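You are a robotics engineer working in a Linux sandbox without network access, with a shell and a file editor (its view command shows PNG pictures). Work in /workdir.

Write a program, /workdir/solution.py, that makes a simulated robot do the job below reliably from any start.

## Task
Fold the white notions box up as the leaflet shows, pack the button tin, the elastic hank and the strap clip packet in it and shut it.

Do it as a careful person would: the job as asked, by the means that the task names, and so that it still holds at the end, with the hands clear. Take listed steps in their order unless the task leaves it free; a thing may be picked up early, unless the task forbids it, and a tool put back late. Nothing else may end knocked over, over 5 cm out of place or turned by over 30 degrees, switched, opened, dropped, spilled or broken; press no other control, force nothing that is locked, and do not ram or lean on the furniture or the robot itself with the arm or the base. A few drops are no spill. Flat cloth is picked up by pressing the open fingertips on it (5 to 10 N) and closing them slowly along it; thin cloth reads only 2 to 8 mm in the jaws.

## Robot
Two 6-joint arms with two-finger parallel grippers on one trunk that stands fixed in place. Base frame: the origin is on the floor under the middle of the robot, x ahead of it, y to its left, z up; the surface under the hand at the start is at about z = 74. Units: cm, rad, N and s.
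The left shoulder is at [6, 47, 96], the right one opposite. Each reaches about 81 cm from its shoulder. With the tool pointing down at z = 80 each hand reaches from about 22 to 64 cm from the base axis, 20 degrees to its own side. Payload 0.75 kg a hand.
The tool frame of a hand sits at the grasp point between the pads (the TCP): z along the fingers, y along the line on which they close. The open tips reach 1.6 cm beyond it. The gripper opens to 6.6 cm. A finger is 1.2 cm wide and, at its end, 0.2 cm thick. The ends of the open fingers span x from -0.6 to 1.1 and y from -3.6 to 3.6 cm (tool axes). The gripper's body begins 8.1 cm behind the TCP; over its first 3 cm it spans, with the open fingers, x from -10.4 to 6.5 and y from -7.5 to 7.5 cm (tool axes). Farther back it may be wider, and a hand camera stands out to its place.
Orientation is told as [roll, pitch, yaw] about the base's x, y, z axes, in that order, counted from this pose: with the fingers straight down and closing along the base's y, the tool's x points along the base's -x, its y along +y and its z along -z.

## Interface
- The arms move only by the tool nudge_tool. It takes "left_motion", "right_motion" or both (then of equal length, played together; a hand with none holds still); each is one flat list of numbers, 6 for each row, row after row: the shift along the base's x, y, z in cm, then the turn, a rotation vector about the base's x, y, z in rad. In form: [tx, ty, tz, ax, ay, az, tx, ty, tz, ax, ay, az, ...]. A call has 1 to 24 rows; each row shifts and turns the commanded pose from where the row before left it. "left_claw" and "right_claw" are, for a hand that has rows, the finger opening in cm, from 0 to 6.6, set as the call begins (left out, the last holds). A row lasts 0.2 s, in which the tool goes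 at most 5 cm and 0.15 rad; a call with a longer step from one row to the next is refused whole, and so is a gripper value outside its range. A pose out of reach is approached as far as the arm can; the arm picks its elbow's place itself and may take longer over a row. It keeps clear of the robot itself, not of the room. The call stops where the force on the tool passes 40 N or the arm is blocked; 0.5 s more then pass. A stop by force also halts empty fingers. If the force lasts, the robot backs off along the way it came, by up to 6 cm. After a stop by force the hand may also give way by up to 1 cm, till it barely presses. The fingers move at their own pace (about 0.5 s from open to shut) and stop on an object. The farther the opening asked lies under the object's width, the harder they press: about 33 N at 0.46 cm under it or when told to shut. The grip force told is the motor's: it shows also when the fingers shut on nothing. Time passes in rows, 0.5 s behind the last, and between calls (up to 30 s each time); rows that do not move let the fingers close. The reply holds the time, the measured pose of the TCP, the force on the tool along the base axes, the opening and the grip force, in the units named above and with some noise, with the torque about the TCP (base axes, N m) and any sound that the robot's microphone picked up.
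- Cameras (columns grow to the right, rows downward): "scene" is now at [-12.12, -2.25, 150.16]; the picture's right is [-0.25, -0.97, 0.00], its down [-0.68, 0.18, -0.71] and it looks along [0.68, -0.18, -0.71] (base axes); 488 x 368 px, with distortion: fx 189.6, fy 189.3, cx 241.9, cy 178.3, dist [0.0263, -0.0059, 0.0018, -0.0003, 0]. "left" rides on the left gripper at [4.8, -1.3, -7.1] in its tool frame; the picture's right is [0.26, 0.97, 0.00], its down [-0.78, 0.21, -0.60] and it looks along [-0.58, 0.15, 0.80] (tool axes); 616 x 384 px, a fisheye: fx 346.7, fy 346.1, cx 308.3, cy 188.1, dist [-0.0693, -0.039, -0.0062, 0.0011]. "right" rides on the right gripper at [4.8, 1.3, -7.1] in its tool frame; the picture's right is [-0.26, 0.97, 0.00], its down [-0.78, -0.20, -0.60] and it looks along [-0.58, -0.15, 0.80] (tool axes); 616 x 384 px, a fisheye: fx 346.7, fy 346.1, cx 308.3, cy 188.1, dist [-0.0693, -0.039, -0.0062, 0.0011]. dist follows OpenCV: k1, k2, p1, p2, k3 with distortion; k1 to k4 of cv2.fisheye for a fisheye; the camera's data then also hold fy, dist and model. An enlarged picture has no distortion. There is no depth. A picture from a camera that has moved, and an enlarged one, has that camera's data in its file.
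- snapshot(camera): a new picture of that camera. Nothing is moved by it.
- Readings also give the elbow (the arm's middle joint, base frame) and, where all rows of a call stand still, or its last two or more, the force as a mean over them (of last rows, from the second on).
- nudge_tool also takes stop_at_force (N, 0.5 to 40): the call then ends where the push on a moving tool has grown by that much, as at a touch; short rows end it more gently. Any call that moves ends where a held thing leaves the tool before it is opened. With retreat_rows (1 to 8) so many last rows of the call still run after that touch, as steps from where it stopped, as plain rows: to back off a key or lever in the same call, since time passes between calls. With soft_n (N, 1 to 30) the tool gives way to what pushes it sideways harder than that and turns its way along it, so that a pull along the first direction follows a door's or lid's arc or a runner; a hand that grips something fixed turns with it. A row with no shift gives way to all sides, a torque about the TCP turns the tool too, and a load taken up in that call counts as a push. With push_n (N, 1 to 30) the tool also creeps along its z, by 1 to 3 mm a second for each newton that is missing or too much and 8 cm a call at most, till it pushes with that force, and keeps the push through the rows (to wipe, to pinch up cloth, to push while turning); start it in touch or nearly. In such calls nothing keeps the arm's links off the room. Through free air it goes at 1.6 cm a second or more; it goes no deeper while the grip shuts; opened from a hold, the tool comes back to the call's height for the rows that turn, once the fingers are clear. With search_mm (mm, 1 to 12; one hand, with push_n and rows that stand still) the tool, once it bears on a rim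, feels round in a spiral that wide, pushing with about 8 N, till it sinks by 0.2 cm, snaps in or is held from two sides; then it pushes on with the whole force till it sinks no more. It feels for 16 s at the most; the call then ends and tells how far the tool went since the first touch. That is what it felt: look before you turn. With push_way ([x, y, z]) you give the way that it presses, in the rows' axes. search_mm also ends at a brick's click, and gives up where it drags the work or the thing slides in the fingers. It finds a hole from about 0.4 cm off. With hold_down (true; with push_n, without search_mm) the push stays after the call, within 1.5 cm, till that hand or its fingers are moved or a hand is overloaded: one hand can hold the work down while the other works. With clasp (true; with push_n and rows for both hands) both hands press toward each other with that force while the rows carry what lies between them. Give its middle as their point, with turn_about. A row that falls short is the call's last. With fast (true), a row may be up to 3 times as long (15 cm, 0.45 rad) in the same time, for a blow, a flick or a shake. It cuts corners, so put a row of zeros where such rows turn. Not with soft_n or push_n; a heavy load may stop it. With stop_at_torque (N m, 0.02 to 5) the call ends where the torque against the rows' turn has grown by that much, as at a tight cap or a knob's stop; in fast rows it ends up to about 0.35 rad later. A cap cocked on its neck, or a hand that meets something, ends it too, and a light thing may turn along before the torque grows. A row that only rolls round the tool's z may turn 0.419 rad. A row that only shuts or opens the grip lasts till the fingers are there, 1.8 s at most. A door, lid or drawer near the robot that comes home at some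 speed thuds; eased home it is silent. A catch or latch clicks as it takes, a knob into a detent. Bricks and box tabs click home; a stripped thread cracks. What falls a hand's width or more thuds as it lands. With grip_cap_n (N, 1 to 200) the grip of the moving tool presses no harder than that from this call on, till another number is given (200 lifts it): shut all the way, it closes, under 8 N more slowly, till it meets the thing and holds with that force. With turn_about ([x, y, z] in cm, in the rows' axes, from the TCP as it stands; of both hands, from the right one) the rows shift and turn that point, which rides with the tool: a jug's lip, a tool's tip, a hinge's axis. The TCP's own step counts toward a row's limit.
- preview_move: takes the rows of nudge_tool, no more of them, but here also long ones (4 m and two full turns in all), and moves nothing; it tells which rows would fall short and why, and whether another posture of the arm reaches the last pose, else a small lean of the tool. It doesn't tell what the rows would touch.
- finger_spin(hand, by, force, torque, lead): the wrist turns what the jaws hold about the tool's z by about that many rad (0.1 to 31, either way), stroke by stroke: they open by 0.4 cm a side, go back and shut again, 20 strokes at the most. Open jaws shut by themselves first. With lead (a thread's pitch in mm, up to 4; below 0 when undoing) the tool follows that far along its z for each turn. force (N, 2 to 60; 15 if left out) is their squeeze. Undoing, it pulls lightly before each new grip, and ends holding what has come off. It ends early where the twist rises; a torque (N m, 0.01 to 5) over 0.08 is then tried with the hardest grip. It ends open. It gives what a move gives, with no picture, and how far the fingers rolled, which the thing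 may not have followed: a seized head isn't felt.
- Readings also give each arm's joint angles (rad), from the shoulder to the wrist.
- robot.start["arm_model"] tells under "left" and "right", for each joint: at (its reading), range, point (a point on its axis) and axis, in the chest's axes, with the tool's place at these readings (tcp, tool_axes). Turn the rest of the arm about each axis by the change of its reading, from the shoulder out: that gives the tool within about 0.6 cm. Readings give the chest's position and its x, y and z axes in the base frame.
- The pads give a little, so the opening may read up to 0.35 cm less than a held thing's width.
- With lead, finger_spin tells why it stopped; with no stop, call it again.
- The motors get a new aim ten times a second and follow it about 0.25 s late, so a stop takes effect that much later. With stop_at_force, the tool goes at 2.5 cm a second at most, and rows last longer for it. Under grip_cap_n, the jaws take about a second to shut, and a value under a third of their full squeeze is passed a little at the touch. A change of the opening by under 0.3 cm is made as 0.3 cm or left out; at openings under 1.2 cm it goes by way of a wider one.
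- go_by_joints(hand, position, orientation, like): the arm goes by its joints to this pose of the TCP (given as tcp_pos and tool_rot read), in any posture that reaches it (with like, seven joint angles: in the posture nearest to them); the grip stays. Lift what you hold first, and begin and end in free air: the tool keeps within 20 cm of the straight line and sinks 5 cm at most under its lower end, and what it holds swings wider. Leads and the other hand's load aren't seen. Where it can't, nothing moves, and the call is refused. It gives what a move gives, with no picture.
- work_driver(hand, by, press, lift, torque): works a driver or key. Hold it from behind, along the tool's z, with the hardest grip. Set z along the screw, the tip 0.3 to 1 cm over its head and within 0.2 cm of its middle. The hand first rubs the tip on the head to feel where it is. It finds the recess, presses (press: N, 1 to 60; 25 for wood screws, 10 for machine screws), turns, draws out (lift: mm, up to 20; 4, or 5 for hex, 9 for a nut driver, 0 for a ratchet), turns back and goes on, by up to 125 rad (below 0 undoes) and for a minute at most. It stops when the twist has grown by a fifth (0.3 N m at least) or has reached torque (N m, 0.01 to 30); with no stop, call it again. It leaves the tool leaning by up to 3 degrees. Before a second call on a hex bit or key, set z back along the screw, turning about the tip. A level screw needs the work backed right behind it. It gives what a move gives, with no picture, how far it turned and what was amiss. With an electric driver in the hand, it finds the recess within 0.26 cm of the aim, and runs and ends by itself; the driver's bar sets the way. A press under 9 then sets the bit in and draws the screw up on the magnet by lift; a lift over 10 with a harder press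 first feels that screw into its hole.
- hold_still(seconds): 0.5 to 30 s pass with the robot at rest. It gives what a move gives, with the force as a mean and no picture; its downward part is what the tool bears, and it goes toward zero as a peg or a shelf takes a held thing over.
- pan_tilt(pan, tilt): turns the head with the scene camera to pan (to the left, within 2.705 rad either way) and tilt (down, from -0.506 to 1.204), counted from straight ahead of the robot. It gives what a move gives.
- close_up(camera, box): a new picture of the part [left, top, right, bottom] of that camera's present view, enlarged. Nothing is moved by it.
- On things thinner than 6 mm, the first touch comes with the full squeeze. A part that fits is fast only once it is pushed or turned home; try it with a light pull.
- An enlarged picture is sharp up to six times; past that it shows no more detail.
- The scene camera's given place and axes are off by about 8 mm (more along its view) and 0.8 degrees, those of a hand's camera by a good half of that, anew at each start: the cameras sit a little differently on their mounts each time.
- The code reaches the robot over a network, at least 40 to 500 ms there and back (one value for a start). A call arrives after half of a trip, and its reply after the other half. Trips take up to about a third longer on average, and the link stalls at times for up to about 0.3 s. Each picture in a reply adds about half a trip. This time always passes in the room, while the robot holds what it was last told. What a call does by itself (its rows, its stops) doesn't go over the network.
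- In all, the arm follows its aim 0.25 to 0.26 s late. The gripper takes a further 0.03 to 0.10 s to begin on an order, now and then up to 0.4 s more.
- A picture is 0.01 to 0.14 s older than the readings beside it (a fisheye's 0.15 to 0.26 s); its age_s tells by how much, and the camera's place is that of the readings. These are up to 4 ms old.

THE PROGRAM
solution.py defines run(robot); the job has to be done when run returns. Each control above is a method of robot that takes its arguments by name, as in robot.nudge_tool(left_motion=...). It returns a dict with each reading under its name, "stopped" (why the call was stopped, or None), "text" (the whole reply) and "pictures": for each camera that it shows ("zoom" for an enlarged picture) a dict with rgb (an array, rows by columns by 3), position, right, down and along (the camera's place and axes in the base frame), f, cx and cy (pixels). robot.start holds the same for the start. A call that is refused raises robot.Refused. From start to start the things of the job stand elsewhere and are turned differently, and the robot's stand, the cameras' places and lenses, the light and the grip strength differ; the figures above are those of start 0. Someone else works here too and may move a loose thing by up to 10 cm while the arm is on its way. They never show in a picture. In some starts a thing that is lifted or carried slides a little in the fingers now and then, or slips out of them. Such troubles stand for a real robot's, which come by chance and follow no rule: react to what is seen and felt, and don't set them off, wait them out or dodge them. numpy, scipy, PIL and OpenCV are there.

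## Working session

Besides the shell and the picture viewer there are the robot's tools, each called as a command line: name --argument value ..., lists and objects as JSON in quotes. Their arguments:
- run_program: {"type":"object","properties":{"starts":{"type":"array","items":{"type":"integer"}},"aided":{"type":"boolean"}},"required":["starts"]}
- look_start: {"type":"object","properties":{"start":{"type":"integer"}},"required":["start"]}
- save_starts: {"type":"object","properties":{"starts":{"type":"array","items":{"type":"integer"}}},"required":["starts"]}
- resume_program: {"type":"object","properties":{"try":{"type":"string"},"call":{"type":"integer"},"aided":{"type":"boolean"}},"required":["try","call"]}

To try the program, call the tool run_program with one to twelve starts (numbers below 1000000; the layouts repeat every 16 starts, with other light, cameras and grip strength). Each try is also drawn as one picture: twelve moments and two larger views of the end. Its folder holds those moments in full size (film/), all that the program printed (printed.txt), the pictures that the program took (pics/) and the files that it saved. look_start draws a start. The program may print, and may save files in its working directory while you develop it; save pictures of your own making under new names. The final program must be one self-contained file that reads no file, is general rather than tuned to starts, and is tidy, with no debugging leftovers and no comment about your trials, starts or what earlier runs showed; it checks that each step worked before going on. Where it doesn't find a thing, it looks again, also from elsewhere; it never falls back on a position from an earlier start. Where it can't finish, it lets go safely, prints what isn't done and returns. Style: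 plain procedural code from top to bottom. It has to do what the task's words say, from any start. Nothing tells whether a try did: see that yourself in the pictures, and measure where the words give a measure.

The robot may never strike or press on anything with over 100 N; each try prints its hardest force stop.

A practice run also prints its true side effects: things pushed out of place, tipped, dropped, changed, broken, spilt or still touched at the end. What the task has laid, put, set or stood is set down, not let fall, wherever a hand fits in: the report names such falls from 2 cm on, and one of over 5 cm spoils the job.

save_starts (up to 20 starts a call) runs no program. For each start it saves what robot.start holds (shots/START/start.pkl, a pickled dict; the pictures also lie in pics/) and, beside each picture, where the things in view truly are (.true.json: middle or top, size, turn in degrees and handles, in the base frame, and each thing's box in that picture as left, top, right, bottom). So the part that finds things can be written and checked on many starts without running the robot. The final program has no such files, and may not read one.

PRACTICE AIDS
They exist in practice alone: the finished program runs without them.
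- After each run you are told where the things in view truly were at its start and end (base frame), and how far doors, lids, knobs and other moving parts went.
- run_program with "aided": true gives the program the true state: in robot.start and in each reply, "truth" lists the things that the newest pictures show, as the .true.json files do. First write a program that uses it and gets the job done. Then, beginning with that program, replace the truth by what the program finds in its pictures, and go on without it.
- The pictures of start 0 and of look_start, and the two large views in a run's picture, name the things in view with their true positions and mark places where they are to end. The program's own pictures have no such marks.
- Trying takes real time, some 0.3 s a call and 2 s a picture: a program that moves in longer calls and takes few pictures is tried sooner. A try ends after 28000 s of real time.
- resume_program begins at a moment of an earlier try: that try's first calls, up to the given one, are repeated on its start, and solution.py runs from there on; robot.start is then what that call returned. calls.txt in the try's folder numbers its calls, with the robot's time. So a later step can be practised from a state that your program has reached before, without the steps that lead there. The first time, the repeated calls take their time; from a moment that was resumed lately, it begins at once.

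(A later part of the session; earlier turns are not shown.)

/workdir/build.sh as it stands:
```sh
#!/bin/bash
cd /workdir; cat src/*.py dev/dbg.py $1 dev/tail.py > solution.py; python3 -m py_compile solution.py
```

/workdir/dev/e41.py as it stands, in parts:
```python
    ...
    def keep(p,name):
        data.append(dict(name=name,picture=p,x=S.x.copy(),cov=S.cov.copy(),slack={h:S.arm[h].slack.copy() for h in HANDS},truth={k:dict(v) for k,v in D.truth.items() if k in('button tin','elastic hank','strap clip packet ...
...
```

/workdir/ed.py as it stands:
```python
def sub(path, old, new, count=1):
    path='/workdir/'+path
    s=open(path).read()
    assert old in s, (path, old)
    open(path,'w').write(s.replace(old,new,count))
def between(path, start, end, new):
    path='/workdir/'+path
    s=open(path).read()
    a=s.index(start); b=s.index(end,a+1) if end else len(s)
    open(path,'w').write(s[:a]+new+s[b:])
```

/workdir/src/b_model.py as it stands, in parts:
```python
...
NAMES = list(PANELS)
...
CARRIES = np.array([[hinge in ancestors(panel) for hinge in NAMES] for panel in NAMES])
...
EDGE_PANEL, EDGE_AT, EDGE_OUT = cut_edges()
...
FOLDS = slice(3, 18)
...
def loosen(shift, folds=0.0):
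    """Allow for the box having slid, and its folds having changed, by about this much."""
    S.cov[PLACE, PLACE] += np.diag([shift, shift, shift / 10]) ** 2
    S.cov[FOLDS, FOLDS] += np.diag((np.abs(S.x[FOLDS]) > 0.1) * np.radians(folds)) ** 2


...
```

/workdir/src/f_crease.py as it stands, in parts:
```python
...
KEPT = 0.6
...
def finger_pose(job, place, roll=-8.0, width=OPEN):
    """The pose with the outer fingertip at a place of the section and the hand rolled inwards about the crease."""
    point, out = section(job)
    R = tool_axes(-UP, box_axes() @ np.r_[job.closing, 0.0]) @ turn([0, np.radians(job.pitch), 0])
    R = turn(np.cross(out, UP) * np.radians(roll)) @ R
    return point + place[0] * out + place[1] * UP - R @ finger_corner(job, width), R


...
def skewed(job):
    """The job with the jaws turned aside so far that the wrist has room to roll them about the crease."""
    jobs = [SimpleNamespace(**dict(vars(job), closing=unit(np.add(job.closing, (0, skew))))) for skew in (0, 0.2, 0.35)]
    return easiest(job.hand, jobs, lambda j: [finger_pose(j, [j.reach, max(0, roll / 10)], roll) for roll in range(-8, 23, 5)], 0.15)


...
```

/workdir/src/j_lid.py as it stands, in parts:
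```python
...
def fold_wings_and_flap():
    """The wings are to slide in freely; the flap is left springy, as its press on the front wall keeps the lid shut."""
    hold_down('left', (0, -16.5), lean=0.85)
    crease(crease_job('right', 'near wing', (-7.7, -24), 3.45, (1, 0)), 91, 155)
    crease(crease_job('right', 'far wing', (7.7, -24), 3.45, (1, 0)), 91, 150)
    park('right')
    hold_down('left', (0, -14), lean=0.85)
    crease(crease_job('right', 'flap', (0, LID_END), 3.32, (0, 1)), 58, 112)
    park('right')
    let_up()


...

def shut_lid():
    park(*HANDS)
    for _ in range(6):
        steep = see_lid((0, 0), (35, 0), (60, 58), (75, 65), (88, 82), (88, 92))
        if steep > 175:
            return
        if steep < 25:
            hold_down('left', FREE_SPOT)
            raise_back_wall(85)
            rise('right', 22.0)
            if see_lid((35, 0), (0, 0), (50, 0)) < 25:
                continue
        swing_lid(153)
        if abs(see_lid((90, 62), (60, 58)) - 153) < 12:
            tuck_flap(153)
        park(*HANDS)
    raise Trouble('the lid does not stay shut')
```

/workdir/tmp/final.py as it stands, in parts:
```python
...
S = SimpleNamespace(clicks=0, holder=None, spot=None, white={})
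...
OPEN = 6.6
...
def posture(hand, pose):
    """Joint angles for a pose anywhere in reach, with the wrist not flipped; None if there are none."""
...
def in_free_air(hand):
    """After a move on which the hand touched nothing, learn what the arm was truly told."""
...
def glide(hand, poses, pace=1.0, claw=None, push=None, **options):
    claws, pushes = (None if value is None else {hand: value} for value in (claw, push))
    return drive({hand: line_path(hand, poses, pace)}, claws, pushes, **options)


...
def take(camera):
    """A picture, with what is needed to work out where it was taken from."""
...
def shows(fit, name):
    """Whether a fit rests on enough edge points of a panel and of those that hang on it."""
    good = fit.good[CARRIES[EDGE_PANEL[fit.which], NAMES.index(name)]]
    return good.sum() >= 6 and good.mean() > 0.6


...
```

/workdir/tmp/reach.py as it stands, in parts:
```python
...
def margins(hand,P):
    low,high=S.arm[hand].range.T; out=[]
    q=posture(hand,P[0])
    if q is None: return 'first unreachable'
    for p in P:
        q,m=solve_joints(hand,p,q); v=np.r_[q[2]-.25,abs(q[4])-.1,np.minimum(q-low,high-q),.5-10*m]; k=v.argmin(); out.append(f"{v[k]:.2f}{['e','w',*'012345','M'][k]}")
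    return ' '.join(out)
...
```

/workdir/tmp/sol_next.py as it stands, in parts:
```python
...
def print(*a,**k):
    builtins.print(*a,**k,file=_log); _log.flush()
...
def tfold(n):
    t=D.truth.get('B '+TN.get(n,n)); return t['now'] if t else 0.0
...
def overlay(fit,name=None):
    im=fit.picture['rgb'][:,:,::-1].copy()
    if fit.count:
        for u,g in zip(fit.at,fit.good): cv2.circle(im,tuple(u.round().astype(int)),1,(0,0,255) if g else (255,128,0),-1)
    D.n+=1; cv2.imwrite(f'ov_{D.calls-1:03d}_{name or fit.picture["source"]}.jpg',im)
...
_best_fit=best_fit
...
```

View /workdir/tmp/m2.png

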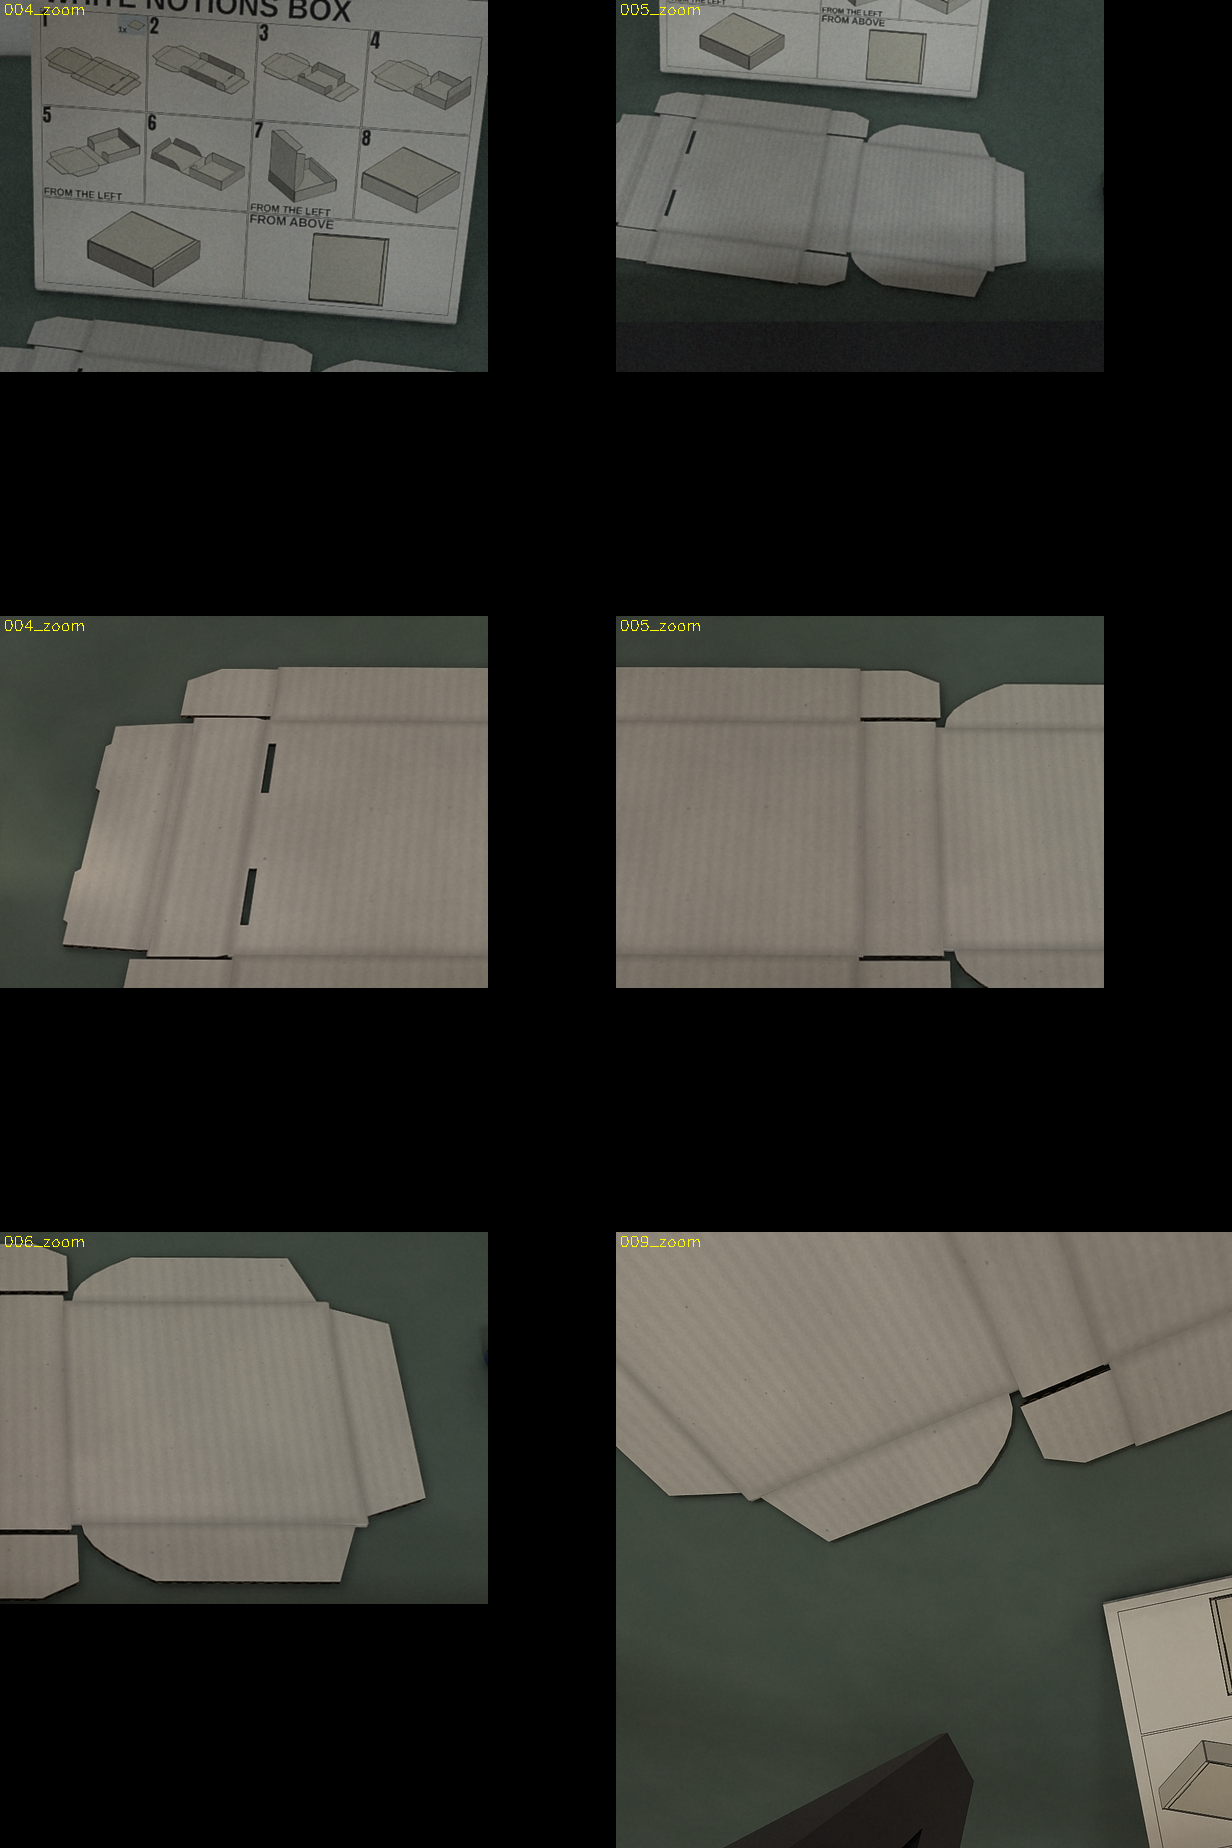

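```bash
cd /workdir && cat > tmp/edit.py <<'EOF'
from ed import *
sub('src/j_lid.py',"(7.7, -24), 3.45, (1, 0)), 91, 150)","(7.7, -24), 3.45, (1, 0)), 91, 141)")
EOF
PYTHONPATH=. python3 tmp/edit.py
cat dev/full.py > dev/e220.py
cat >> dev/e220.py <<'EOF'
UNTIL='shut_lid'
CAND=(([0.5, 6.5], -8), ([-2.0, 9.0], 4), ([-4.0, 7.0], 8), ([-2.0, 6.5], 8), ([5.0, 9.0], -16), ([5.0, 6.5], -12), ([3.5, 6.5], -12), ([3.5, 8.0], -20))
_crease=crease
def crease(job,least,goal):
    _crease(job,least,goal)
    if job.name=='flap': return
    job=skewed(job); keep=(S.x.copy(),S.cov.copy())
    for k,view in enumerate(CAND):
        pose=finger_pose(job,*view)
        if posture(job.hand,pose) is None: print('SURVEY',job.name,k,'unreachable'); continue
        try: st=glide(job.hand,[pose],2.0,OPEN)
        except Trouble: print('SURVEY',job.name,k,'unreachable'); continue
        in_free_air(job.hand)
        pic=take(job.hand); loosen(0.5,2.0)
        f=_best_fit(pic,[{job.name:a} for a in (KEPT*goal,18,70,50,30,110)])
        if f.count:
            g=f.good[CARRIES[EDGE_PANEL[f.which],NAMES.index(job.name)]]
            print('SURVEY',job.name,k,f'share {f.share:.2f} n {f.count} own {g.sum()}/{len(g)} shows {shows(f,job.name)} angle {np.degrees(f.x[FOLDS][NAMES.index(job.name)]):.0f} true {tfold(job.name):.0f}',st)
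            overlay(f,f'sv{k}')
        else: print('SURVEY',job.name,k,'nofit')
        pickle.dump((pic,(S.x.copy(),S.cov.copy()),S.arm,job.name,tfold(job.name)),open(f'sv_{job.name.replace(" ","")}_{k}.pkl','wb'))
        S.x,S.cov=keep[0].copy(),keep[1].copy()
EOF
./build.sh dev/e220.py
```

```text
(no output)
```

run_program --starts '[61,63,66,70,110,72,73,74]' --aided true

```text
start 61: the program ran to its end; ended at 1089 s after 608 calls; force stops 0; side effects: none; picture: runs/106_start61/film.png
truly, at the start (base frame, cm): white notions box middle [45.8, -7.4, 74.1], turned 168.0 degrees; button tin middle [37.2, 25.0, 75.0], turned -90.0 degrees; white notions box inside top [45.8, -7.5, 74.3], turned 168.0 degrees; elastic hank middle [51.2, 21.0, 74.9], turned -116.0 degrees; strap clip packet middle [44.4, -49.0, 75.0], turned -87.0 degrees; white notions box lid middle [41.5, -28.1, 74.1], turned to 0.0 degrees (shut 90.0, open 0.0); white notions box right lid wing middle [32.3, -26.4, 74.1], turned to 0.0 degrees (shut 90.0, open 0.0); white notions box back wall middle [43.6, -18.0, 74.1], turned to -0.0 degrees (shut 90.0, open 0.0); white notions box right back ear middle [33.5, -15.8, 74.1], turned to 0.0 degrees (shut 90.0, open 0.0); white notions box right front ear middle [38.0, 5.5, 74.1], turned to -0.0 degrees (shut 90.0, open 0.0); white notions box lid flap middle [39.5, -37.7, 74.1], turned to 0.0 degrees (shut 90.0, open 0.0); white notions box left lid wing middle [50.6, -30.3, 74.1], turned to 0.0 degrees (shut 90.0, open 0.0); white notions box right side middle [35.7, -5.3, 74.1], turned to 0.0 degrees (shut 90.0, open 0.0); white notions box left back ear middle [53.7, -20.0, 74.1], turned to 0.0 degrees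 (shut 90.0, open 0.0); white notions box front wall middle [48.0, 3.2, 74.1], turned to -0.0 degrees (shut 90.0, open 0.0); white notions box wall top middle [48.5, 5.7, 74.1], turned to -0.0 degrees (shut 90.0, open 0.0)
truly, at the end (base frame, cm): white notions box middle [38.0, 4.2, 74.1], turned 179.0 degrees; button tin middle [35.1, 7.3, 75.3], turned -70.0 degrees; white notions box inside top [38.0, 4.1, 74.3], turned 179.0 degrees; elastic hank middle [41.5, 5.7, 75.2], turned -92.0 degrees; strap clip packet middle [35.2, 0.5, 75.3], turned -1.0 degrees; white notions box wall top middle [38.1, 12.6, 78.4], turned to 94.9 degrees (shut 90.0, open 0.0); white notions box front wall middle [38.1, 12.9, 76.3], turned to 89.3 degrees (shut 90.0, open 0.0); white notions box inner wall middle [38.1, 12.2, 76.3], turned to 84.1 degrees (shut 90.0, open 0.0); white notions box lid flap middle [38.1, 11.8, 76.4], turned to 85.5 degrees (shut 90.0, open 0.0); white notions box right side middle [29.8, 4.3, 76.3], turned to 89.8 degrees (shut 90.0, open 0.0); white notions box right lid wing middle [30.3, 3.9, 76.6], turned to 89.9 degrees (shut 90.0, open 0.0); white notions box right back ear middle [32.2, -4.1, 76.3], turned to 89.3 degrees (shut 90.0, open 0.0); white notions box lid middle [38.0, 3.5, 78.3], turned to 94.0 degrees (shut 90.0, open 0.0); white notions box back wall middle [37.9, -4.5, 76.3], turned to 87.2 degrees (shut 90.0, open 0.0); white notions box left back ear middle [43.6, -4.2, 76.3], turned to 89.3 degrees (shut 90.0, open 0.0); white notions box left lid wing middle [45.5, 3.7, 76.6], turned to 95.1 degrees (shut 90.0, open 0.0)
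truly, parts that move: white notions box lid turns from 90 (shut) to 0 (open) degrees: 0 at the start, -0.4 to 94 on the way, 94 at the end; white notions box right lid wing turns from 90 (shut) to 0 (open) degrees: 0 at the start, 0 to 162.7 on the way, 89.9 at the end; white notions box back wall turns from 90 (shut) to 0 (open) degrees: -0 at the start, -0.3 to 90.6 on the way, 87.2 at the end; white notions box right back ear turns from 90 (shut) to 0 (open) degrees: 0 at the start, -23.6 to 144.8 on the way, 89.3 at the end; white notions box right front ear turns from 90 (shut) to 0 (open) degrees: -0 at the start, -23.7 to 143.5 on the way, 89.5 at the end; white notions box lid flap turns from 90 (shut) to 0 (open) degrees: 0 at the start, 0 to 127.4 on the way, 85.5 at the end; white notions box left lid wing turns from 90 (shut) to 0 (open) degrees: 0 at the start, 0 to 159.2 on the way, 95.1 at the end; white notions box right side turns from 90 (shut) to 0 (open) degrees: 0 at the start, -1.9 to 144.5 on the way, 89.8 at the end

start 63: the program ran to its end; ended at 1142 s after 640 calls; force stops 0; side effects: none; picture: runs/106_start63/film.png
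truly, at the start (base frame, cm): white notions box middle [48.8, 3.1, 74.1], turned 179.0 degrees; button tin middle [37.9, 29.2, 75.0], turned -98.0 degrees; white notions box inside top [48.8, 2.9, 74.3], turned 179.0 degrees; elastic hank middle [51.6, 33.7, 74.9], turned -53.0 degrees; strap clip packet middle [45.3, -38.3, 75.0], turned -68.0 degrees; white notions box right front ear middle [38.7, 14.3, 74.1], turned to -0.0 degrees (shut 90.0, open 0.0); white notions box right back ear middle [38.2, -7.5, 74.1], turned to 0.0 degrees (shut 90.0, open 0.0); white notions box right lid wing middle [38.9, -18.1, 74.1], turned to 0.0 degrees (shut 90.0, open 0.0); white notions box right side middle [38.4, 3.3, 74.1], turned to 0.0 degrees (shut 90.0, open 0.0); white notions box wall top middle [49.1, 16.4, 74.1], turned to -0.0 degrees (shut 90.0, open 0.0); white notions box inner wall middle [49.1, 18.8, 74.1], turned to 0.0 degrees (shut 90.0, open 0.0); white notions box front wall middle [49.0, 13.9, 74.1], turned to -0.0 degrees (shut 90.0, open 0.0); white notions box back wall middle [48.5, -7.7, 74.1], turned to -0.0 degrees (shut 90.0, open 0.0); white notions box lid middle [48.3, -18.0, 74.1], turned to 0.0 degrees (shut 90.0, open 0.0); white notions box left front ear middle [59.3, 13.9, 74.1], turned to -0.0 degrees (shut 90.0, open 0.0); white notions box lid flap middle [48.1, -27.9, 74.1], turned to 0.0 degrees (shut 90.0, open 0.0)
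truly, at the end (base frame, cm): white notions box middle [38.1, 4.6, 74.1], turned 179.0 degrees; button tin middle [34.8, 7.4, 75.3], turned -99.0 degrees; white notions box inside top [38.1, 4.4, 74.3], turned 179.0 degrees; elastic hank middle [41.6, 5.5, 75.2], turned -91.0 degrees; strap clip packet middle [35.7, 0.8, 75.3], turned 0.0 degrees; white notions box wall top middle [38.1, 12.9, 78.4], turned to 95.0 degrees (shut 90.0, open 0.0); white notions box front wall middle [38.2, 13.3, 76.3], turned to 89.3 degrees (shut 90.0, open 0.0); white notions box lid flap middle [38.1, 12.1, 76.8], turned to 86.8 degrees (shut 90.0, open 0.0); white notions box inner wall middle [38.1, 12.6, 76.3], turned to 84.1 degrees (shut 90.0, open 0.0); white notions box right side middle [29.9, 4.7, 76.3], turned to 89.8 degrees (shut 90.0, open 0.0); white notions box right lid wing middle [30.4, 4.3, 76.8], turned to 89.8 degrees (shut 90.0, open 0.0); white notions box lid middle [38.1, 3.9, 78.5], turned to 92.7 degrees (shut 90.0, open 0.0); white notions box right back ear middle [32.3, -3.7, 76.3], turned to 89.3 degrees (shut 90.0, open 0.0); white notions box back wall middle [38.0, -4.2, 76.3], turned to 87.3 degrees (shut 90.0, open 0.0); white notions box left lid wing middle [45.5, 4.1, 76.8], turned to 97.5 degrees (shut 90.0, open 0.0); white notions box left back ear middle [43.7, -3.7, 76.3], turned to 91.4 degrees (shut 90.0, open 0.0)
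truly, parts that move: white notions box right front ear turns from 90 (shut) to 0 (open) degrees: -0 at the start, -30.4 to 144 on the way, 89.5 at the end; white notions box right back ear turns from 90 (shut) to 0 (open) degrees: 0 at the start, -30.3 to 144.7 on the way, 89.3 at the end; white notions box right lid wing turns from 90 (shut) to 0 (open) degrees: 0 at the start, 0 to 162.2 on the way, 89.8 at the end; white notions box right side turns from 90 (shut) to 0 (open) degrees: 0 at the start, -2 to 147.1 on the way, 89.8 at the end; white notions box wall top turns from 90 (shut) to 0 (open) degrees: -0 at the start, -0 to 97.2 on the way, 95 at the end; white notions box inner wall turns from 90 (shut) to 0 (open) degrees: 0 at the start, -1.4 to 109.4 on the way, 84.1 at the end; white notions box front wall turns from 90 (shut) to 0 (open) degrees: -0 at the start, -0.2 to 90.6 on the way, 89.3 at the end; white notions box back wall turns from 90 (shut) to 0 (open) degrees: -0 at the start, -0.3 to 90.6 on the way, 87.3 at the end

start 66: the program ran to its end; ended at 1012 s after 567 calls; force stops 1, the hardest at 40 N; side effects: none; picture: runs/106_start66/film.png
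truly, at the start (base frame, cm): white notions box middle [42.1, -0.1, 74.1], turned 155.0 degrees; button tin middle [33.1, 35.6, 75.0], turned -61.0 degrees; white notions box inside top [42.0, -0.2, 74.3], turned 155.0 degrees; elastic hank middle [45.1, 32.4, 74.9], turned -96.0 degrees; strap clip packet middle [40.7, -38.5, 75.0], turned -81.0 degrees; white notions box right back ear middle [28.2, -5.5, 74.1], turned to 0.0 degrees (shut 90.0, open 0.0); white notions box right front ear middle [37.4, 14.3, 74.1], turned to -0.0 degrees (shut 90.0, open 0.0); white notions box back wall middle [37.5, -9.9, 74.1], turned to -0.0 degrees (shut 90.0, open 0.0); white notions box right lid wing middle [24.6, -15.5, 74.1], turned to 0.0 degrees (shut 90.0, open 0.0); white notions box right side middle [32.7, 4.3, 74.1], turned to 0.0 degrees (shut 90.0, open 0.0); white notions box lid middle [33.2, -19.2, 74.1], turned to 0.0 degrees (shut 90.0, open 0.0); white notions box inner wall middle [48.8, 14.2, 74.1], turned to 0.0 degrees (shut 90.0, open 0.0); white notions box wall top middle [47.7, 12.0, 74.1], turned to 0.0 degrees (shut 90.0, open 0.0); white notions box front wall middle [46.7, 9.7, 74.1], turned to -0.0 degrees (shut 90.0, open 0.0); white notions box left back ear middle [46.9, -14.2, 74.1], turned to 0.0 degrees (shut 90.0, open 0.0); white notions box left lid wing middle [41.5, -23.4, 74.1], turned to 0.0 degrees (shut 90.0, open 0.0)
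truly, at the end (base frame, cm): white notions box middle [39.1, 4.6, 74.1], turned 177.0 degrees; button tin middle [36.2, 7.8, 75.3], turned -27.0 degrees; white notions box inside top [39.1, 4.4, 74.3], turned 177.0 degrees; elastic hank middle [42.5, 5.7, 75.2], turned -94.0 degrees; strap clip packet middle [36.9, 1.0, 75.3], turned -3.0 degrees; white notions box wall top middle [39.5, 13.0, 78.4], turned to 94.9 degrees (shut 90.0, open 0.0); white notions box front wall middle [39.5, 13.3, 76.3], turned to 89.3 degrees (shut 90.0, open 0.0); white notions box inner wall middle [39.5, 12.6, 76.3], turned to 84.1 degrees (shut 90.0, open 0.0); white notions box lid flap middle [39.5, 12.1, 76.1], turned to 84.5 degrees (shut 90.0, open 0.0); white notions box right side middle [30.9, 5.0, 76.3], turned to 89.8 degrees (shut 90.0, open 0.0); white notions box right lid wing middle [31.4, 4.5, 76.5], turned to 89.7 degrees (shut 90.0, open 0.0); white notions box lid middle [39.1, 3.9, 78.1], turned to 95.1 degrees (shut 90.0, open 0.0); white notions box right back ear middle [33.0, -3.4, 76.3], turned to 89.3 degrees (shut 90.0, open 0.0); white notions box back wall middle [38.7, -4.1, 76.3], turned to 87.2 degrees (shut 90.0, open 0.0); white notions box left back ear middle [44.4, -4.0, 76.3], turned to 89.3 degrees (shut 90.0, open 0.0); white notions box left side middle [47.2, 4.2, 76.3], turned to 89.8 degrees (shut 90.0, open 0.0)
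truly, parts that move: white notions box right back ear turns from 90 (shut) to 0 (open) degrees: 0 at the start, -25.6 to 144.2 on the way, 89.3 at the end; white notions box right front ear turns from 90 (shut) to 0 (open) degrees: -0 at the start, -25.6 to 141.2 on the way, 89.5 at the end; white notions box back wall turns from 90 (shut) to 0 (open) degrees: -0 at the start, -0.3 to 90.6 on the way, 87.2 at the end; white notions box right lid wing turns from 90 (shut) to 0 (open) degrees: 0 at the start, 0 to 161.2 on the way, 89.7 at the end; white notions box right side turns from 90 (shut) to 0 (open) degrees: 0 at the start, -0.1 to 145.2 on the way, 89.8 at the end; white notions box lid turns from 90 (shut) to 0 (open) degrees: 0 at the start, -0.4 to 95.1 on the way, 95.1 at the end; white notions box inner wall turns from 90 (shut) to 0 (open) degrees: 0 at the start, 0 to 111.2 on the way, 84.1 at the end; white notions box wall top turns from 90 (shut) to 0 (open) degrees: 0 at the start, 0 to 97.6 on the way, 94.9 at the end

start 70: the program ran to its end; ended at 1448 s after 676 calls; force stops 0; side effects: none; picture: runs/106_start70/film.png
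truly, at the start (base frame, cm): white notions box middle [40.2, 2.2, 74.1], turned 156.0 degrees; button tin middle [32.4, 25.8, 75.0], turned -103.0 degrees; white notions box inside top [40.1, 2.0, 74.3], turned 156.0 degrees; elastic hank middle [46.3, 29.0, 74.9], turned -68.0 degrees; strap clip packet middle [41.5, -39.6, 75.0], turned -101.0 degrees; white notions box lid middle [31.6, -17.1, 74.1], turned to 0.0 degrees (shut 90.0, open 0.0); white notions box back wall middle [35.8, -7.7, 74.1], turned to -0.0 degrees (shut 90.0, open 0.0); white notions box right lid wing middle [23.0, -13.6, 74.1], turned to 0.0 degrees (shut 90.0, open 0.0); white notions box left lid wing middle [40.1, -21.2, 74.1], turned to 0.0 degrees (shut 90.0, open 0.0); white notions box right back ear middle [26.4, -3.5, 74.1], turned to 0.0 degrees (shut 90.0, open 0.0); white notions box left back ear middle [45.2, -11.8, 74.1], turned to 0.0 degrees (shut 90.0, open 0.0); white notions box lid flap middle [27.6, -26.1, 74.1], turned to 0.0 degrees (shut 90.0, open 0.0); white notions box right side middle [30.8, 6.4, 74.1], turned to 0.0 degrees (shut 90.0, open 0.0); white notions box left side middle [49.6, -2.0, 74.1], turned to 0.0 degrees (shut 90.0, open 0.0); white notions box right front ear middle [35.2, 16.5, 74.1], turned to -0.0 degrees (shut 90.0, open 0.0); white notions box front wall middle [44.6, 12.1, 74.1], turned to -0.0 degrees (shut 90.0, open 0.0)
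truly, at the end (base frame, cm): white notions box middle [37.5, 5.0, 74.1], turned 178.0 degrees; button tin middle [34.5, 8.2, 75.3], turned -104.0 degrees; white notions box inside top [37.5, 4.9, 74.3], turned 178.0 degrees; elastic hank middle [41.0, 6.7, 75.2], turned -93.0 degrees; white notions box wall top middle [37.7, 13.4, 78.4], turned to 94.9 degrees (shut 90.0, open 0.0); white notions box front wall middle [37.7, 13.7, 76.3], turned to 89.3 degrees (shut 90.0, open 0.0); white notions box inner wall middle [37.7, 13.0, 76.3], turned to 84.1 degrees (shut 90.0, open 0.0); white notions box lid flap middle [37.7, 12.6, 76.2], turned to 85.0 degrees (shut 90.0, open 0.0); white notions box left front ear middle [43.1, 13.2, 76.3], turned to 89.5 degrees (shut 90.0, open 0.0); white notions box right side middle [29.3, 5.2, 76.3], turned to 89.8 degrees (shut 90.0, open 0.0); white notions box right lid wing middle [29.7, 4.8, 76.5], turned to 89.2 degrees (shut 90.0, open 0.0); white notions box lid middle [37.5, 4.3, 78.2], turned to 94.6 degrees (shut 90.0, open 0.0); white notions box right back ear middle [31.5, -3.2, 76.3], turned to 89.3 degrees (shut 90.0, open 0.0); white notions box back wall middle [37.2, -3.7, 76.3], turned to 87.2 degrees (shut 90.0, open 0.0); white notions box left lid wing middle [45.0, 4.4, 76.5], turned to 94.9 degrees (shut 90.0, open 0.0); white notions box left side middle [45.6, 4.8, 76.3], turned to 89.8 degrees (shut 90.0, open 0.0)
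truly, parts that move: white notions box lid turns from 90 (shut) to 0 (open) degrees: 0 at the start, -0.4 to 94.6 on the way, 94.6 at the end; white notions box back wall turns from 90 (shut) to 0 (open) degrees: -0 at the start, -0.2 to 90.6 on the way, 87.2 at the end; white notions box right lid wing turns from 90 (shut) to 0 (open) degrees: 0 at the start, 0 to 159.9 on the way, 89.2 at the end; white notions box left lid wing turns from 90 (shut) to 0 (open) degrees: 0 at the start, 0 to 159 on the way, 94.9 at the end; white notions box right back ear turns from 90 (shut) to 0 (open) degrees: 0 at the start, -27.4 to 143.8 on the way, 89.3 at the end; white notions box left back ear turns from 90 (shut) to 0 (open) degrees: 0 at the start, -29.3 to 146.8 on the way, 89.3 at the end; white notions box lid flap turns from 90 (shut) to 0 (open) degrees: 0 at the start, 0 to 127.7 on the way, 85 at the end; white notions box right side turns from 90 (shut) to 0 (open) degrees: 0 at the start, 0 to 145.8 on the way, 89.8 at the end

start 110: the program ran to its end; ended at 1021 s after 573 calls; force stops 1, the hardest at 45 N; side effects: none; picture: runs/106_start110/film.png
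truly, at the start (base frame, cm): white notions box middle [37.5, 8.5, 74.1], turned 175.0 degrees; button tin middle [29.7, 42.0, 75.0], turned -74.0 degrees; white notions box inside top [37.5, 8.3, 74.3], turned 175.0 degrees; elastic hank middle [41.6, 38.8, 74.9], turned -51.0 degrees; strap clip packet middle [39.6, -33.4, 75.0], turned -87.0 degrees; white notions box back wall middle [36.6, -2.3, 74.1], turned to -0.0 degrees (shut 90.0, open 0.0); white notions box right back ear middle [26.4, -1.4, 74.1], turned to 0.0 degrees (shut 90.0, open 0.0); white notions box lid middle [35.7, -12.6, 74.1], turned to 0.0 degrees (shut 90.0, open 0.0); white notions box left back ear middle [46.9, -3.1, 74.1], turned to 0.0 degrees (shut 90.0, open 0.0); white notions box right lid wing middle [26.4, -12.1, 74.1], turned to 0.0 degrees (shut 90.0, open 0.0); white notions box right side middle [27.2, 9.3, 74.1], turned to 0.0 degrees (shut 90.0, open 0.0); white notions box left lid wing middle [45.0, -13.7, 74.1], turned to 0.0 degrees (shut 90.0, open 0.0); white notions box left side middle [47.8, 7.6, 74.1], turned to 0.0 degrees (shut 90.0, open 0.0); white notions box inner wall middle [38.8, 24.2, 74.1], turned to 0.0 degrees (shut 90.0, open 0.0); white notions box wall top middle [38.6, 21.7, 74.1], turned to -0.0 degrees (shut 90.0, open 0.0); blue sample shorts middle [59.9, 59.3, 77.1], its own corners (two of the hem, then the upper outer ends) [[55.8, 55.3, 74.1], [68.5, 58.1, 74.2], [64.9, 63.1, 74.1], [51.4, 64.0, 74.1]], the middle of its top edge [60.3, 70.1, 74.4], 23% lying open
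truly, at the end (base frame, cm): white notions box middle [37.9, 5.0, 74.1], turned 177.0 degrees; button tin middle [35.1, 8.2, 75.3], turned -30.0 degrees; white notions box inside top [37.9, 4.9, 74.3], turned 177.0 degrees; elastic hank middle [41.7, 6.0, 75.2], turned -94.0 degrees; strap clip packet middle [35.1, 1.3, 75.3], turned -3.0 degrees; white notions box wall top middle [38.4, 13.4, 78.4], turned to 94.9 degrees (shut 90.0, open 0.0); white notions box front wall middle [38.4, 13.7, 76.3], turned to 89.3 degrees (shut 90.0, open 0.0); white notions box inner wall middle [38.4, 13.0, 76.3], turned to 84.1 degrees (shut 90.0, open 0.0); white notions box lid flap middle [38.3, 12.5, 76.5], turned to 85.7 degrees (shut 90.0, open 0.0); white notions box right side middle [29.7, 5.5, 76.3], turned to 89.8 degrees (shut 90.0, open 0.0); white notions box right lid wing middle [30.2, 5.1, 76.6], turned to 89.6 degrees (shut 90.0, open 0.0); white notions box lid middle [37.8, 4.3, 78.3], turned to 93.8 degrees (shut 90.0, open 0.0); white notions box right back ear middle [31.7, -3.0, 76.3], turned to 89.3 degrees (shut 90.0, open 0.0); white notions box back wall middle [37.4, -3.7, 76.3], turned to 87.2 degrees (shut 90.0, open 0.0); white notions box left back ear middle [43.1, -3.7, 76.3], turned to 89.3 degrees (shut 90.0, open 0.0); white notions box left lid wing middle [45.3, 4.1, 76.7], turned to 98.8 degrees (shut 90.0, open 0.0)
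truly, parts that move: white notions box back wall turns from 90 (shut) to 0 (open) degrees: -0 at the start, -0.3 to 90.6 on the way, 87.2 at the end; white notions box right back ear turns from 90 (shut) to 0 (open) degrees: 0 at the start, -27.7 to 144.7 on the way, 89.3 at the end; white notions box lid turns from 90 (shut) to 0 (open) degrees: 0 at the start, -0.3 to 94.1 on the way, 93.8 at the end; white notions box left back ear turns from 90 (shut) to 0 (open) degrees: 0 at the start, -27.9 to 147.4 on the way, 89.3 at the end; white notions box right lid wing turns from 90 (shut) to 0 (open) degrees: 0 at the start, 0 to 163.5 on the way, 89.6 at the end; white notions box right side turns from 90 (shut) to 0 (open) degrees: 0 at the start, 0 to 145.9 on the way, 89.8 at the end; white notions box left lid wing turns from 90 (shut) to 0 (open) degrees: 0 at the start, 0 to 165.4 on the way, 98.8 at the end; white notions box left side turns from 90 (shut) to 0 (open) degrees: 0 at the start, 0 to 146.6 on the way, 89.8 at the end

start 72: the program ran to its end; ended at 1113 s after 560 calls; force stops 0; side effects: none; picture: runs/106_start72/film.png
truly, at the start (base frame, cm): white notions box middle [42.9, -2.3, 74.1], turned 178.0 degrees; button tin middle [33.9, 27.8, 75.0], turned -95.0 degrees; white notions box inside top [42.9, -2.5, 74.3], turned 178.0 degrees; elastic hank middle [48.0, 32.0, 74.9], turned -64.0 degrees; strap clip packet middle [39.6, -43.8, 75.0], turned -92.0 degrees; white notions box right front ear middle [33.0, 9.1, 74.1], turned to -0.0 degrees (shut 90.0, open 0.0); white notions box back wall middle [42.4, -13.2, 74.1], turned to -0.0 degrees (shut 90.0, open 0.0); white notions box lid middle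 [42.0, -23.5, 74.1], turned to 0.0 degrees (shut 90.0, open 0.0); white notions box right back ear middle [32.2, -12.7, 74.1], turned to 0.0 degrees (shut 90.0, open 0.0); white notions box right lid wing middle [32.7, -23.4, 74.1], turned to 0.0 degrees (shut 90.0, open 0.0); white notions box wall top middle [43.4, 11.0, 74.1], turned to -0.0 degrees (shut 90.0, open 0.0); white notions box inner wall middle [43.5, 13.4, 74.1], turned to 0.0 degrees (shut 90.0, open 0.0); white notions box front wall middle [43.3, 8.5, 74.1], turned to -0.0 degrees (shut 90.0, open 0.0); white notions box left lid wing middle [51.4, -24.1, 74.1], turned to 0.0 degrees (shut 90.0, open 0.0); white notions box right side middle [32.6, -1.9, 74.1], turned to 0.0 degrees (shut 90.0, open 0.0); white notions box left back ear middle [52.7, -13.5, 74.1], turned to 0.0 degrees (shut 90.0, open 0.0)
truly, at the end (base frame, cm): white notions box middle [38.6, 4.4, 74.1], turned 178.0 degrees; button tin middle [35.6, 7.6, 75.3], turned -102.0 degrees; white notions box inside top [38.6, 4.3, 74.3], turned 178.0 degrees; elastic hank middle [42.1, 5.8, 75.2], turned -93.0 degrees; strap clip packet middle [35.8, 0.9, 75.3], turned -2.0 degrees; white notions box wall top middle [38.9, 12.8, 78.4], turned to 94.9 degrees (shut 90.0, open 0.0); white notions box front wall middle [38.9, 13.1, 76.3], turned to 89.3 degrees (shut 90.0, open 0.0); white notions box inner wall middle [38.9, 12.4, 76.3], turned to 84.1 degrees (shut 90.0, open 0.0); white notions box lid flap middle [38.9, 12.0, 76.1], turned to 85.3 degrees (shut 90.0, open 0.0); white notions box right side middle [30.4, 4.7, 76.3], turned to 89.8 degrees (shut 90.0, open 0.0); white notions box right lid wing middle [30.8,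 4.3, 76.5], turned to 89.3 degrees (shut 90.0, open 0.0); white notions box lid middle [38.6, 3.8, 78.1], turned to 94.4 degrees (shut 90.0, open 0.0); white notions box right back ear middle [32.6, -3.7, 76.3], turned to 89.4 degrees (shut 90.0, open 0.0); white notions box back wall middle [38.3, -4.3, 76.3], turned to 87.7 degrees (shut 90.0, open 0.0); white notions box left back ear middle [44.0, -4.1, 76.3], turned to 89.4 degrees (shut 90.0, open 0.0); white notions box left lid wing middle [46.2, 3.7, 76.5], turned to 91.9 degrees (shut 90.0, open 0.0)
truly, parts that move: white notions box right front ear turns from 90 (shut) to 0 (open) degrees: -0 at the start, -26.1 to 142.7 on the way, 89.5 at the end; white notions box back wall turns from 90 (shut) to 0 (open) degrees: -0 at the start, -0.3 to 90.6 on the way, 87.7 at the end; white notions box lid turns from 90 (shut) to 0 (open) degrees: 0 at the start, -0.4 to 94.4 on the way, 94.4 at the end; white notions box right back ear turns from 90 (shut) to 0 (open) degrees: 0 at the start, -26.1 to 145.5 on the way, 89.4 at the end; white notions box right lid wing turns from 90 (shut) to 0 (open) degrees: 0 at the start, 0 to 158.2 on the way, 89.3 at the end; white notions box wall top turns from 90 (shut) to 0 (open) degrees: -0 at the start, -0 to 97.8 on the way, 94.9 at the end; white notions box inner wall turns from 90 (shut) to 0 (open) degrees: 0 at the start, 0 to 110.6 on the way, 84.1 at the end; white notions box front wall turns from 90 (shut) to 0 (open) degrees: -0 at the start, -0.2 to 90.7 on the way, 89.3 at the end

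start 73: the program ran to its end; ended at 1097 s after 600 calls; force stops 0; side effects: none; picture: runs/106_start73/film.png
truly, at the start (base frame, cm): white notions box middle [46.0, 0.3, 74.1], turned -175.0 degrees; button tin middle [37.5, 26.2, 75.0], turned -77.0 degrees; white notions box inside top [46.0, 0.1, 74.3], turned -175.0 degrees; elastic hank middle [50.0, 26.6, 74.9], turned -110.0 degrees; strap clip packet middle [49.2, -43.3, 75.0], turned -127.0 degrees; white notions box inner wall middle [44.6, 16.0, 74.1], turned to 0.0 degrees (shut 90.0, open 0.0); white notions box wall top middle [44.8, 13.5, 74.1], turned to -0.0 degrees (shut 90.0, open 0.0); white notions box right back ear middle [36.7, -11.3, 74.1], turned to 0.0 degrees (shut 90.0, open 0.0); white notions box front wall middle [45.1, 11.1, 74.1], turned to -0.0 degrees (shut 90.0, open 0.0); white notions box right front ear middle [34.8, 10.4, 74.1], turned to -0.0 degrees (shut 90.0, open 0.0); white notions box right lid wing middle [38.6, -21.9, 74.1], turned to 0.0 degrees (shut 90.0, open 0.0); white notions box right side middle [35.7, -0.6, 74.1], turned to 0.0 degrees (shut 90.0, open 0.0); white notions box left front ear middle [55.3, 12.2, 74.1], turned to -0.0 degrees (shut 90.0, open 0.0); white notions box back wall middle [47.0, -10.5, 74.1], turned to -0.0 degrees (shut 90.0, open 0.0); white notions box lid middle [47.9, -20.8, 74.1], turned to 0.0 degrees (shut 90.0, open 0.0); white notions box lid flap middle [48.7, -30.6, 74.1], turned to 0.0 degrees (shut 90.0, open 0.0)
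truly, at the end (base frame, cm): white notions box middle [38.0, 5.2, 74.1], turned 180.0 degrees; button tin middle [34.9, 7.9, 75.3], turned -83.0 degrees; white notions box inside top [38.0, 5.0, 74.3], turned 180.0 degrees; elastic hank middle [41.5, 6.5, 75.2], turned -90.0 degrees; strap clip packet middle [35.9, 1.4, 75.3], turned 180.0 degrees; white notions box wall top middle [38.1, 13.5, 78.4], turned to 94.9 degrees (shut 90.0, open 0.0); white notions box front wall middle [38.1, 13.9, 76.3], turned to 89.3 degrees (shut 90.0, open 0.0); white notions box inner wall middle [38.1, 13.2, 76.3], turned to 84.1 degrees (shut 90.0, open 0.0); white notions box lid flap middle [38.1, 12.7, 76.1], turned to 84.5 degrees (shut 90.0, open 0.0); white notions box right side middle [29.9, 5.2, 76.3], turned to 89.8 degrees (shut 90.0, open 0.0); white notions box right lid wing middle [30.3, 4.8, 76.5], turned to 89.7 degrees (shut 90.0, open 0.0); white notions box right back ear middle [32.3, -3.1, 76.3], turned to 89.3 degrees (shut 90.0, open 0.0); white notions box lid middle [38.0, 4.5, 78.1], turned to 95.0 degrees (shut 90.0, open 0.0); white notions box back wall middle [38.0, -3.6, 76.3], turned to 87.3 degrees (shut 90.0, open 0.0); white notions box left back ear middle [43.7, -3.2, 76.3], turned to 89.3 degrees (shut 90.0, open 0.0); white notions box left side middle [46.2, 5.2, 76.3], turned to 89.8 degrees (shut 90.0, open 0.0)
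truly, parts that move: white notions box inner wall turns from 90 (shut) to 0 (open) degrees: 0 at the start, -0.1 to 109.6 on the way, 84.1 at the end; white notions box wall top turns from 90 (shut) to 0 (open) degrees: -0 at the start, -0 to 97.5 on the way, 94.9 at the end; white notions box right back ear turns from 90 (shut) to 0 (open) degrees: 0 at the start, -27.9 to 146 on the way, 89.3 at the end; white notions box front wall turns from 90 (shut) to 0 (open) degrees: -0 at the start, -0.2 to 90.6 on the way, 89.3 at the end; white notions box right front ear turns from 90 (shut) to 0 (open) degrees: -0 at the start, -27.9 to 143.4 on the way, 89.5 at the end; white notions box right lid wing turns from 90 (shut) to 0 (open) degrees: 0 at the start, 0 to 160.9 on the way, 89.7 at the end; white notions box right side turns from 90 (shut) to 0 (open) degrees: 0 at the start, -0.5 to 146.3 on the way, 89.8 at the end; white notions box left front ear turns from 90 (shut) to 0 (open) degrees: -0 at the start, -26.5 to 146.8 on the way, 89.5 at the end

start 74: the program ran to its end; ended at 1045 s after 546 calls; force stops 0; side effects: none; picture: runs/106_start74/film.png
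truly, at the start (base frame, cm): white notions box middle [40.4, 8.4, 74.1], turned 180.0 degrees; button tin middle [33.7, 36.0, 75.0], turned -88.0 degrees; white notions box inside top [40.4, 8.3, 74.3], turned 180.0 degrees; elastic hank middle [44.0, 38.2, 74.9], turned -96.0 degrees; strap clip packet middle [42.7, -33.1, 75.0], turned -77.0 degrees; white notions box right back ear middle [30.1, -2.3, 74.1], turned to 0.0 degrees (shut 90.0, open 0.0); white notions box back wall middle [40.4, -2.4, 74.1], turned to -0.0 degrees (shut 90.0, open 0.0); white notions box right lid wing middle [31.0, -13.0, 74.1], turned to 0.0 degrees (shut 90.0, open 0.0); white notions box lid middle [40.4, -12.7, 74.1], turned to 0.0 degrees (shut 90.0, open 0.0); white notions box right side middle [30.1, 8.5, 74.1], turned to 0.0 degrees (shut 90.0, open 0.0); white notions box left back ear middle [50.7, -2.3, 74.1], turned to 0.0 degrees (shut 90.0, open 0.0); white notions box left lid wing middle [49.7, -13.0, 74.1], turned to 0.0 degrees (shut 90.0, open 0.0); white notions box lid flap middle [40.4, -22.5, 74.1], turned to 0.0 degrees (shut 90.0, open 0.0); white notions box left side middle [50.7, 8.4, 74.1], turned to 0.0 degrees (shut 90.0, open 0.0); white notions box inner wall middle [40.4, 24.2, 74.1], turned to 0.0 degrees (shut 90.0, open 0.0); white notions box wall top middle [40.4, 21.8, 74.1], turned to -0.0 degrees (shut 90.0, open 0.0)
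truly, at the end (base frame, cm): white notions box middle [38.1, 5.1, 74.1], turned 179.0 degrees; button tin middle [35.2, 8.3, 75.3], turned -83.0 degrees; white notions box inside top [38.1, 4.9, 74.3], turned 179.0 degrees; elastic hank middle [41.8, 6.3, 75.2], turned -93.0 degrees; strap clip packet middle [35.7, 1.4, 75.3], turned 0.0 degrees; white notions box wall top middle [38.3, 13.5, 78.4], turned to 94.9 degrees (shut 90.0, open 0.0); white notions box front wall middle [38.3, 13.8, 76.3], turned to 89.3 degrees (shut 90.0, open 0.0); white notions box inner wall middle [38.3, 13.1, 76.3], turned to 84.1 degrees (shut 90.0, open 0.0); white notions box lid flap middle [38.3, 12.6, 76.5], turned to 85.8 degrees (shut 90.0, open 0.0); white notions box right side middle [30.0, 5.3, 76.3], turned to 89.8 degrees (shut 90.0, open 0.0); white notions box right lid wing middle [30.4, 4.8, 76.7], turned to 89.7 degrees (shut 90.0, open 0.0); white notions box lid middle [38.1, 4.4, 78.3], turned to 93.6 degrees (shut 90.0, open 0.0); white notions box right back ear middle [32.2, -3.1, 76.3], turned to 89.3 degrees (shut 90.0, open 0.0); white notions box back wall middle [37.9, -3.7, 76.3], turned to 87.1 degrees (shut 90.0, open 0.0); white notions box left lid wing middle [45.7, 4.5, 76.7], turned to 93.7 degrees (shut 90.0, open 0.0); white notions box left side middle [46.3, 4.9, 76.3], turned to 89.8 degrees (shut 90.0, open 0.0)
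truly, parts that move: white notions box right back ear turns from 90 (shut) to 0 (open) degrees: 0 at the start, -24.2 to 143.1 on the way, 89.3 at the end; white notions box back wall turns from 90 (shut) to 0 (open) degrees: -0 at the start, -0.3 to 90.6 on the way, 87.1 at the end; white notions box right lid wing turns from 90 (shut) to 0 (open) degrees: 0 at the start, 0 to 160.5 on the way, 89.7 at the end; white notions box lid turns from 90 (shut) to 0 (open) degrees: 0 at the start, -0.4 to 93.6 on the way, 93.6 at the end; white notions box right side turns from 90 (shut) to 0 (open) degrees: 0 at the start, 0 to 144.7 on the way, 89.8 at the end; white notions box left back ear turns from 90 (shut) to 0 (open) degrees: 0 at the start, -27.9 to 149.2 on the way, 89.3 at the end; white notions box left lid wing turns from 90 (shut) to 0 (open) degrees: 0 at the start, 0 to 157.2 on the way, 93.7 at the end; white notions box lid flap turns from 90 (shut) to 0 (open) degrees: 0 at the start, 0 to 128.5 on the way, 85.8 at the end
```

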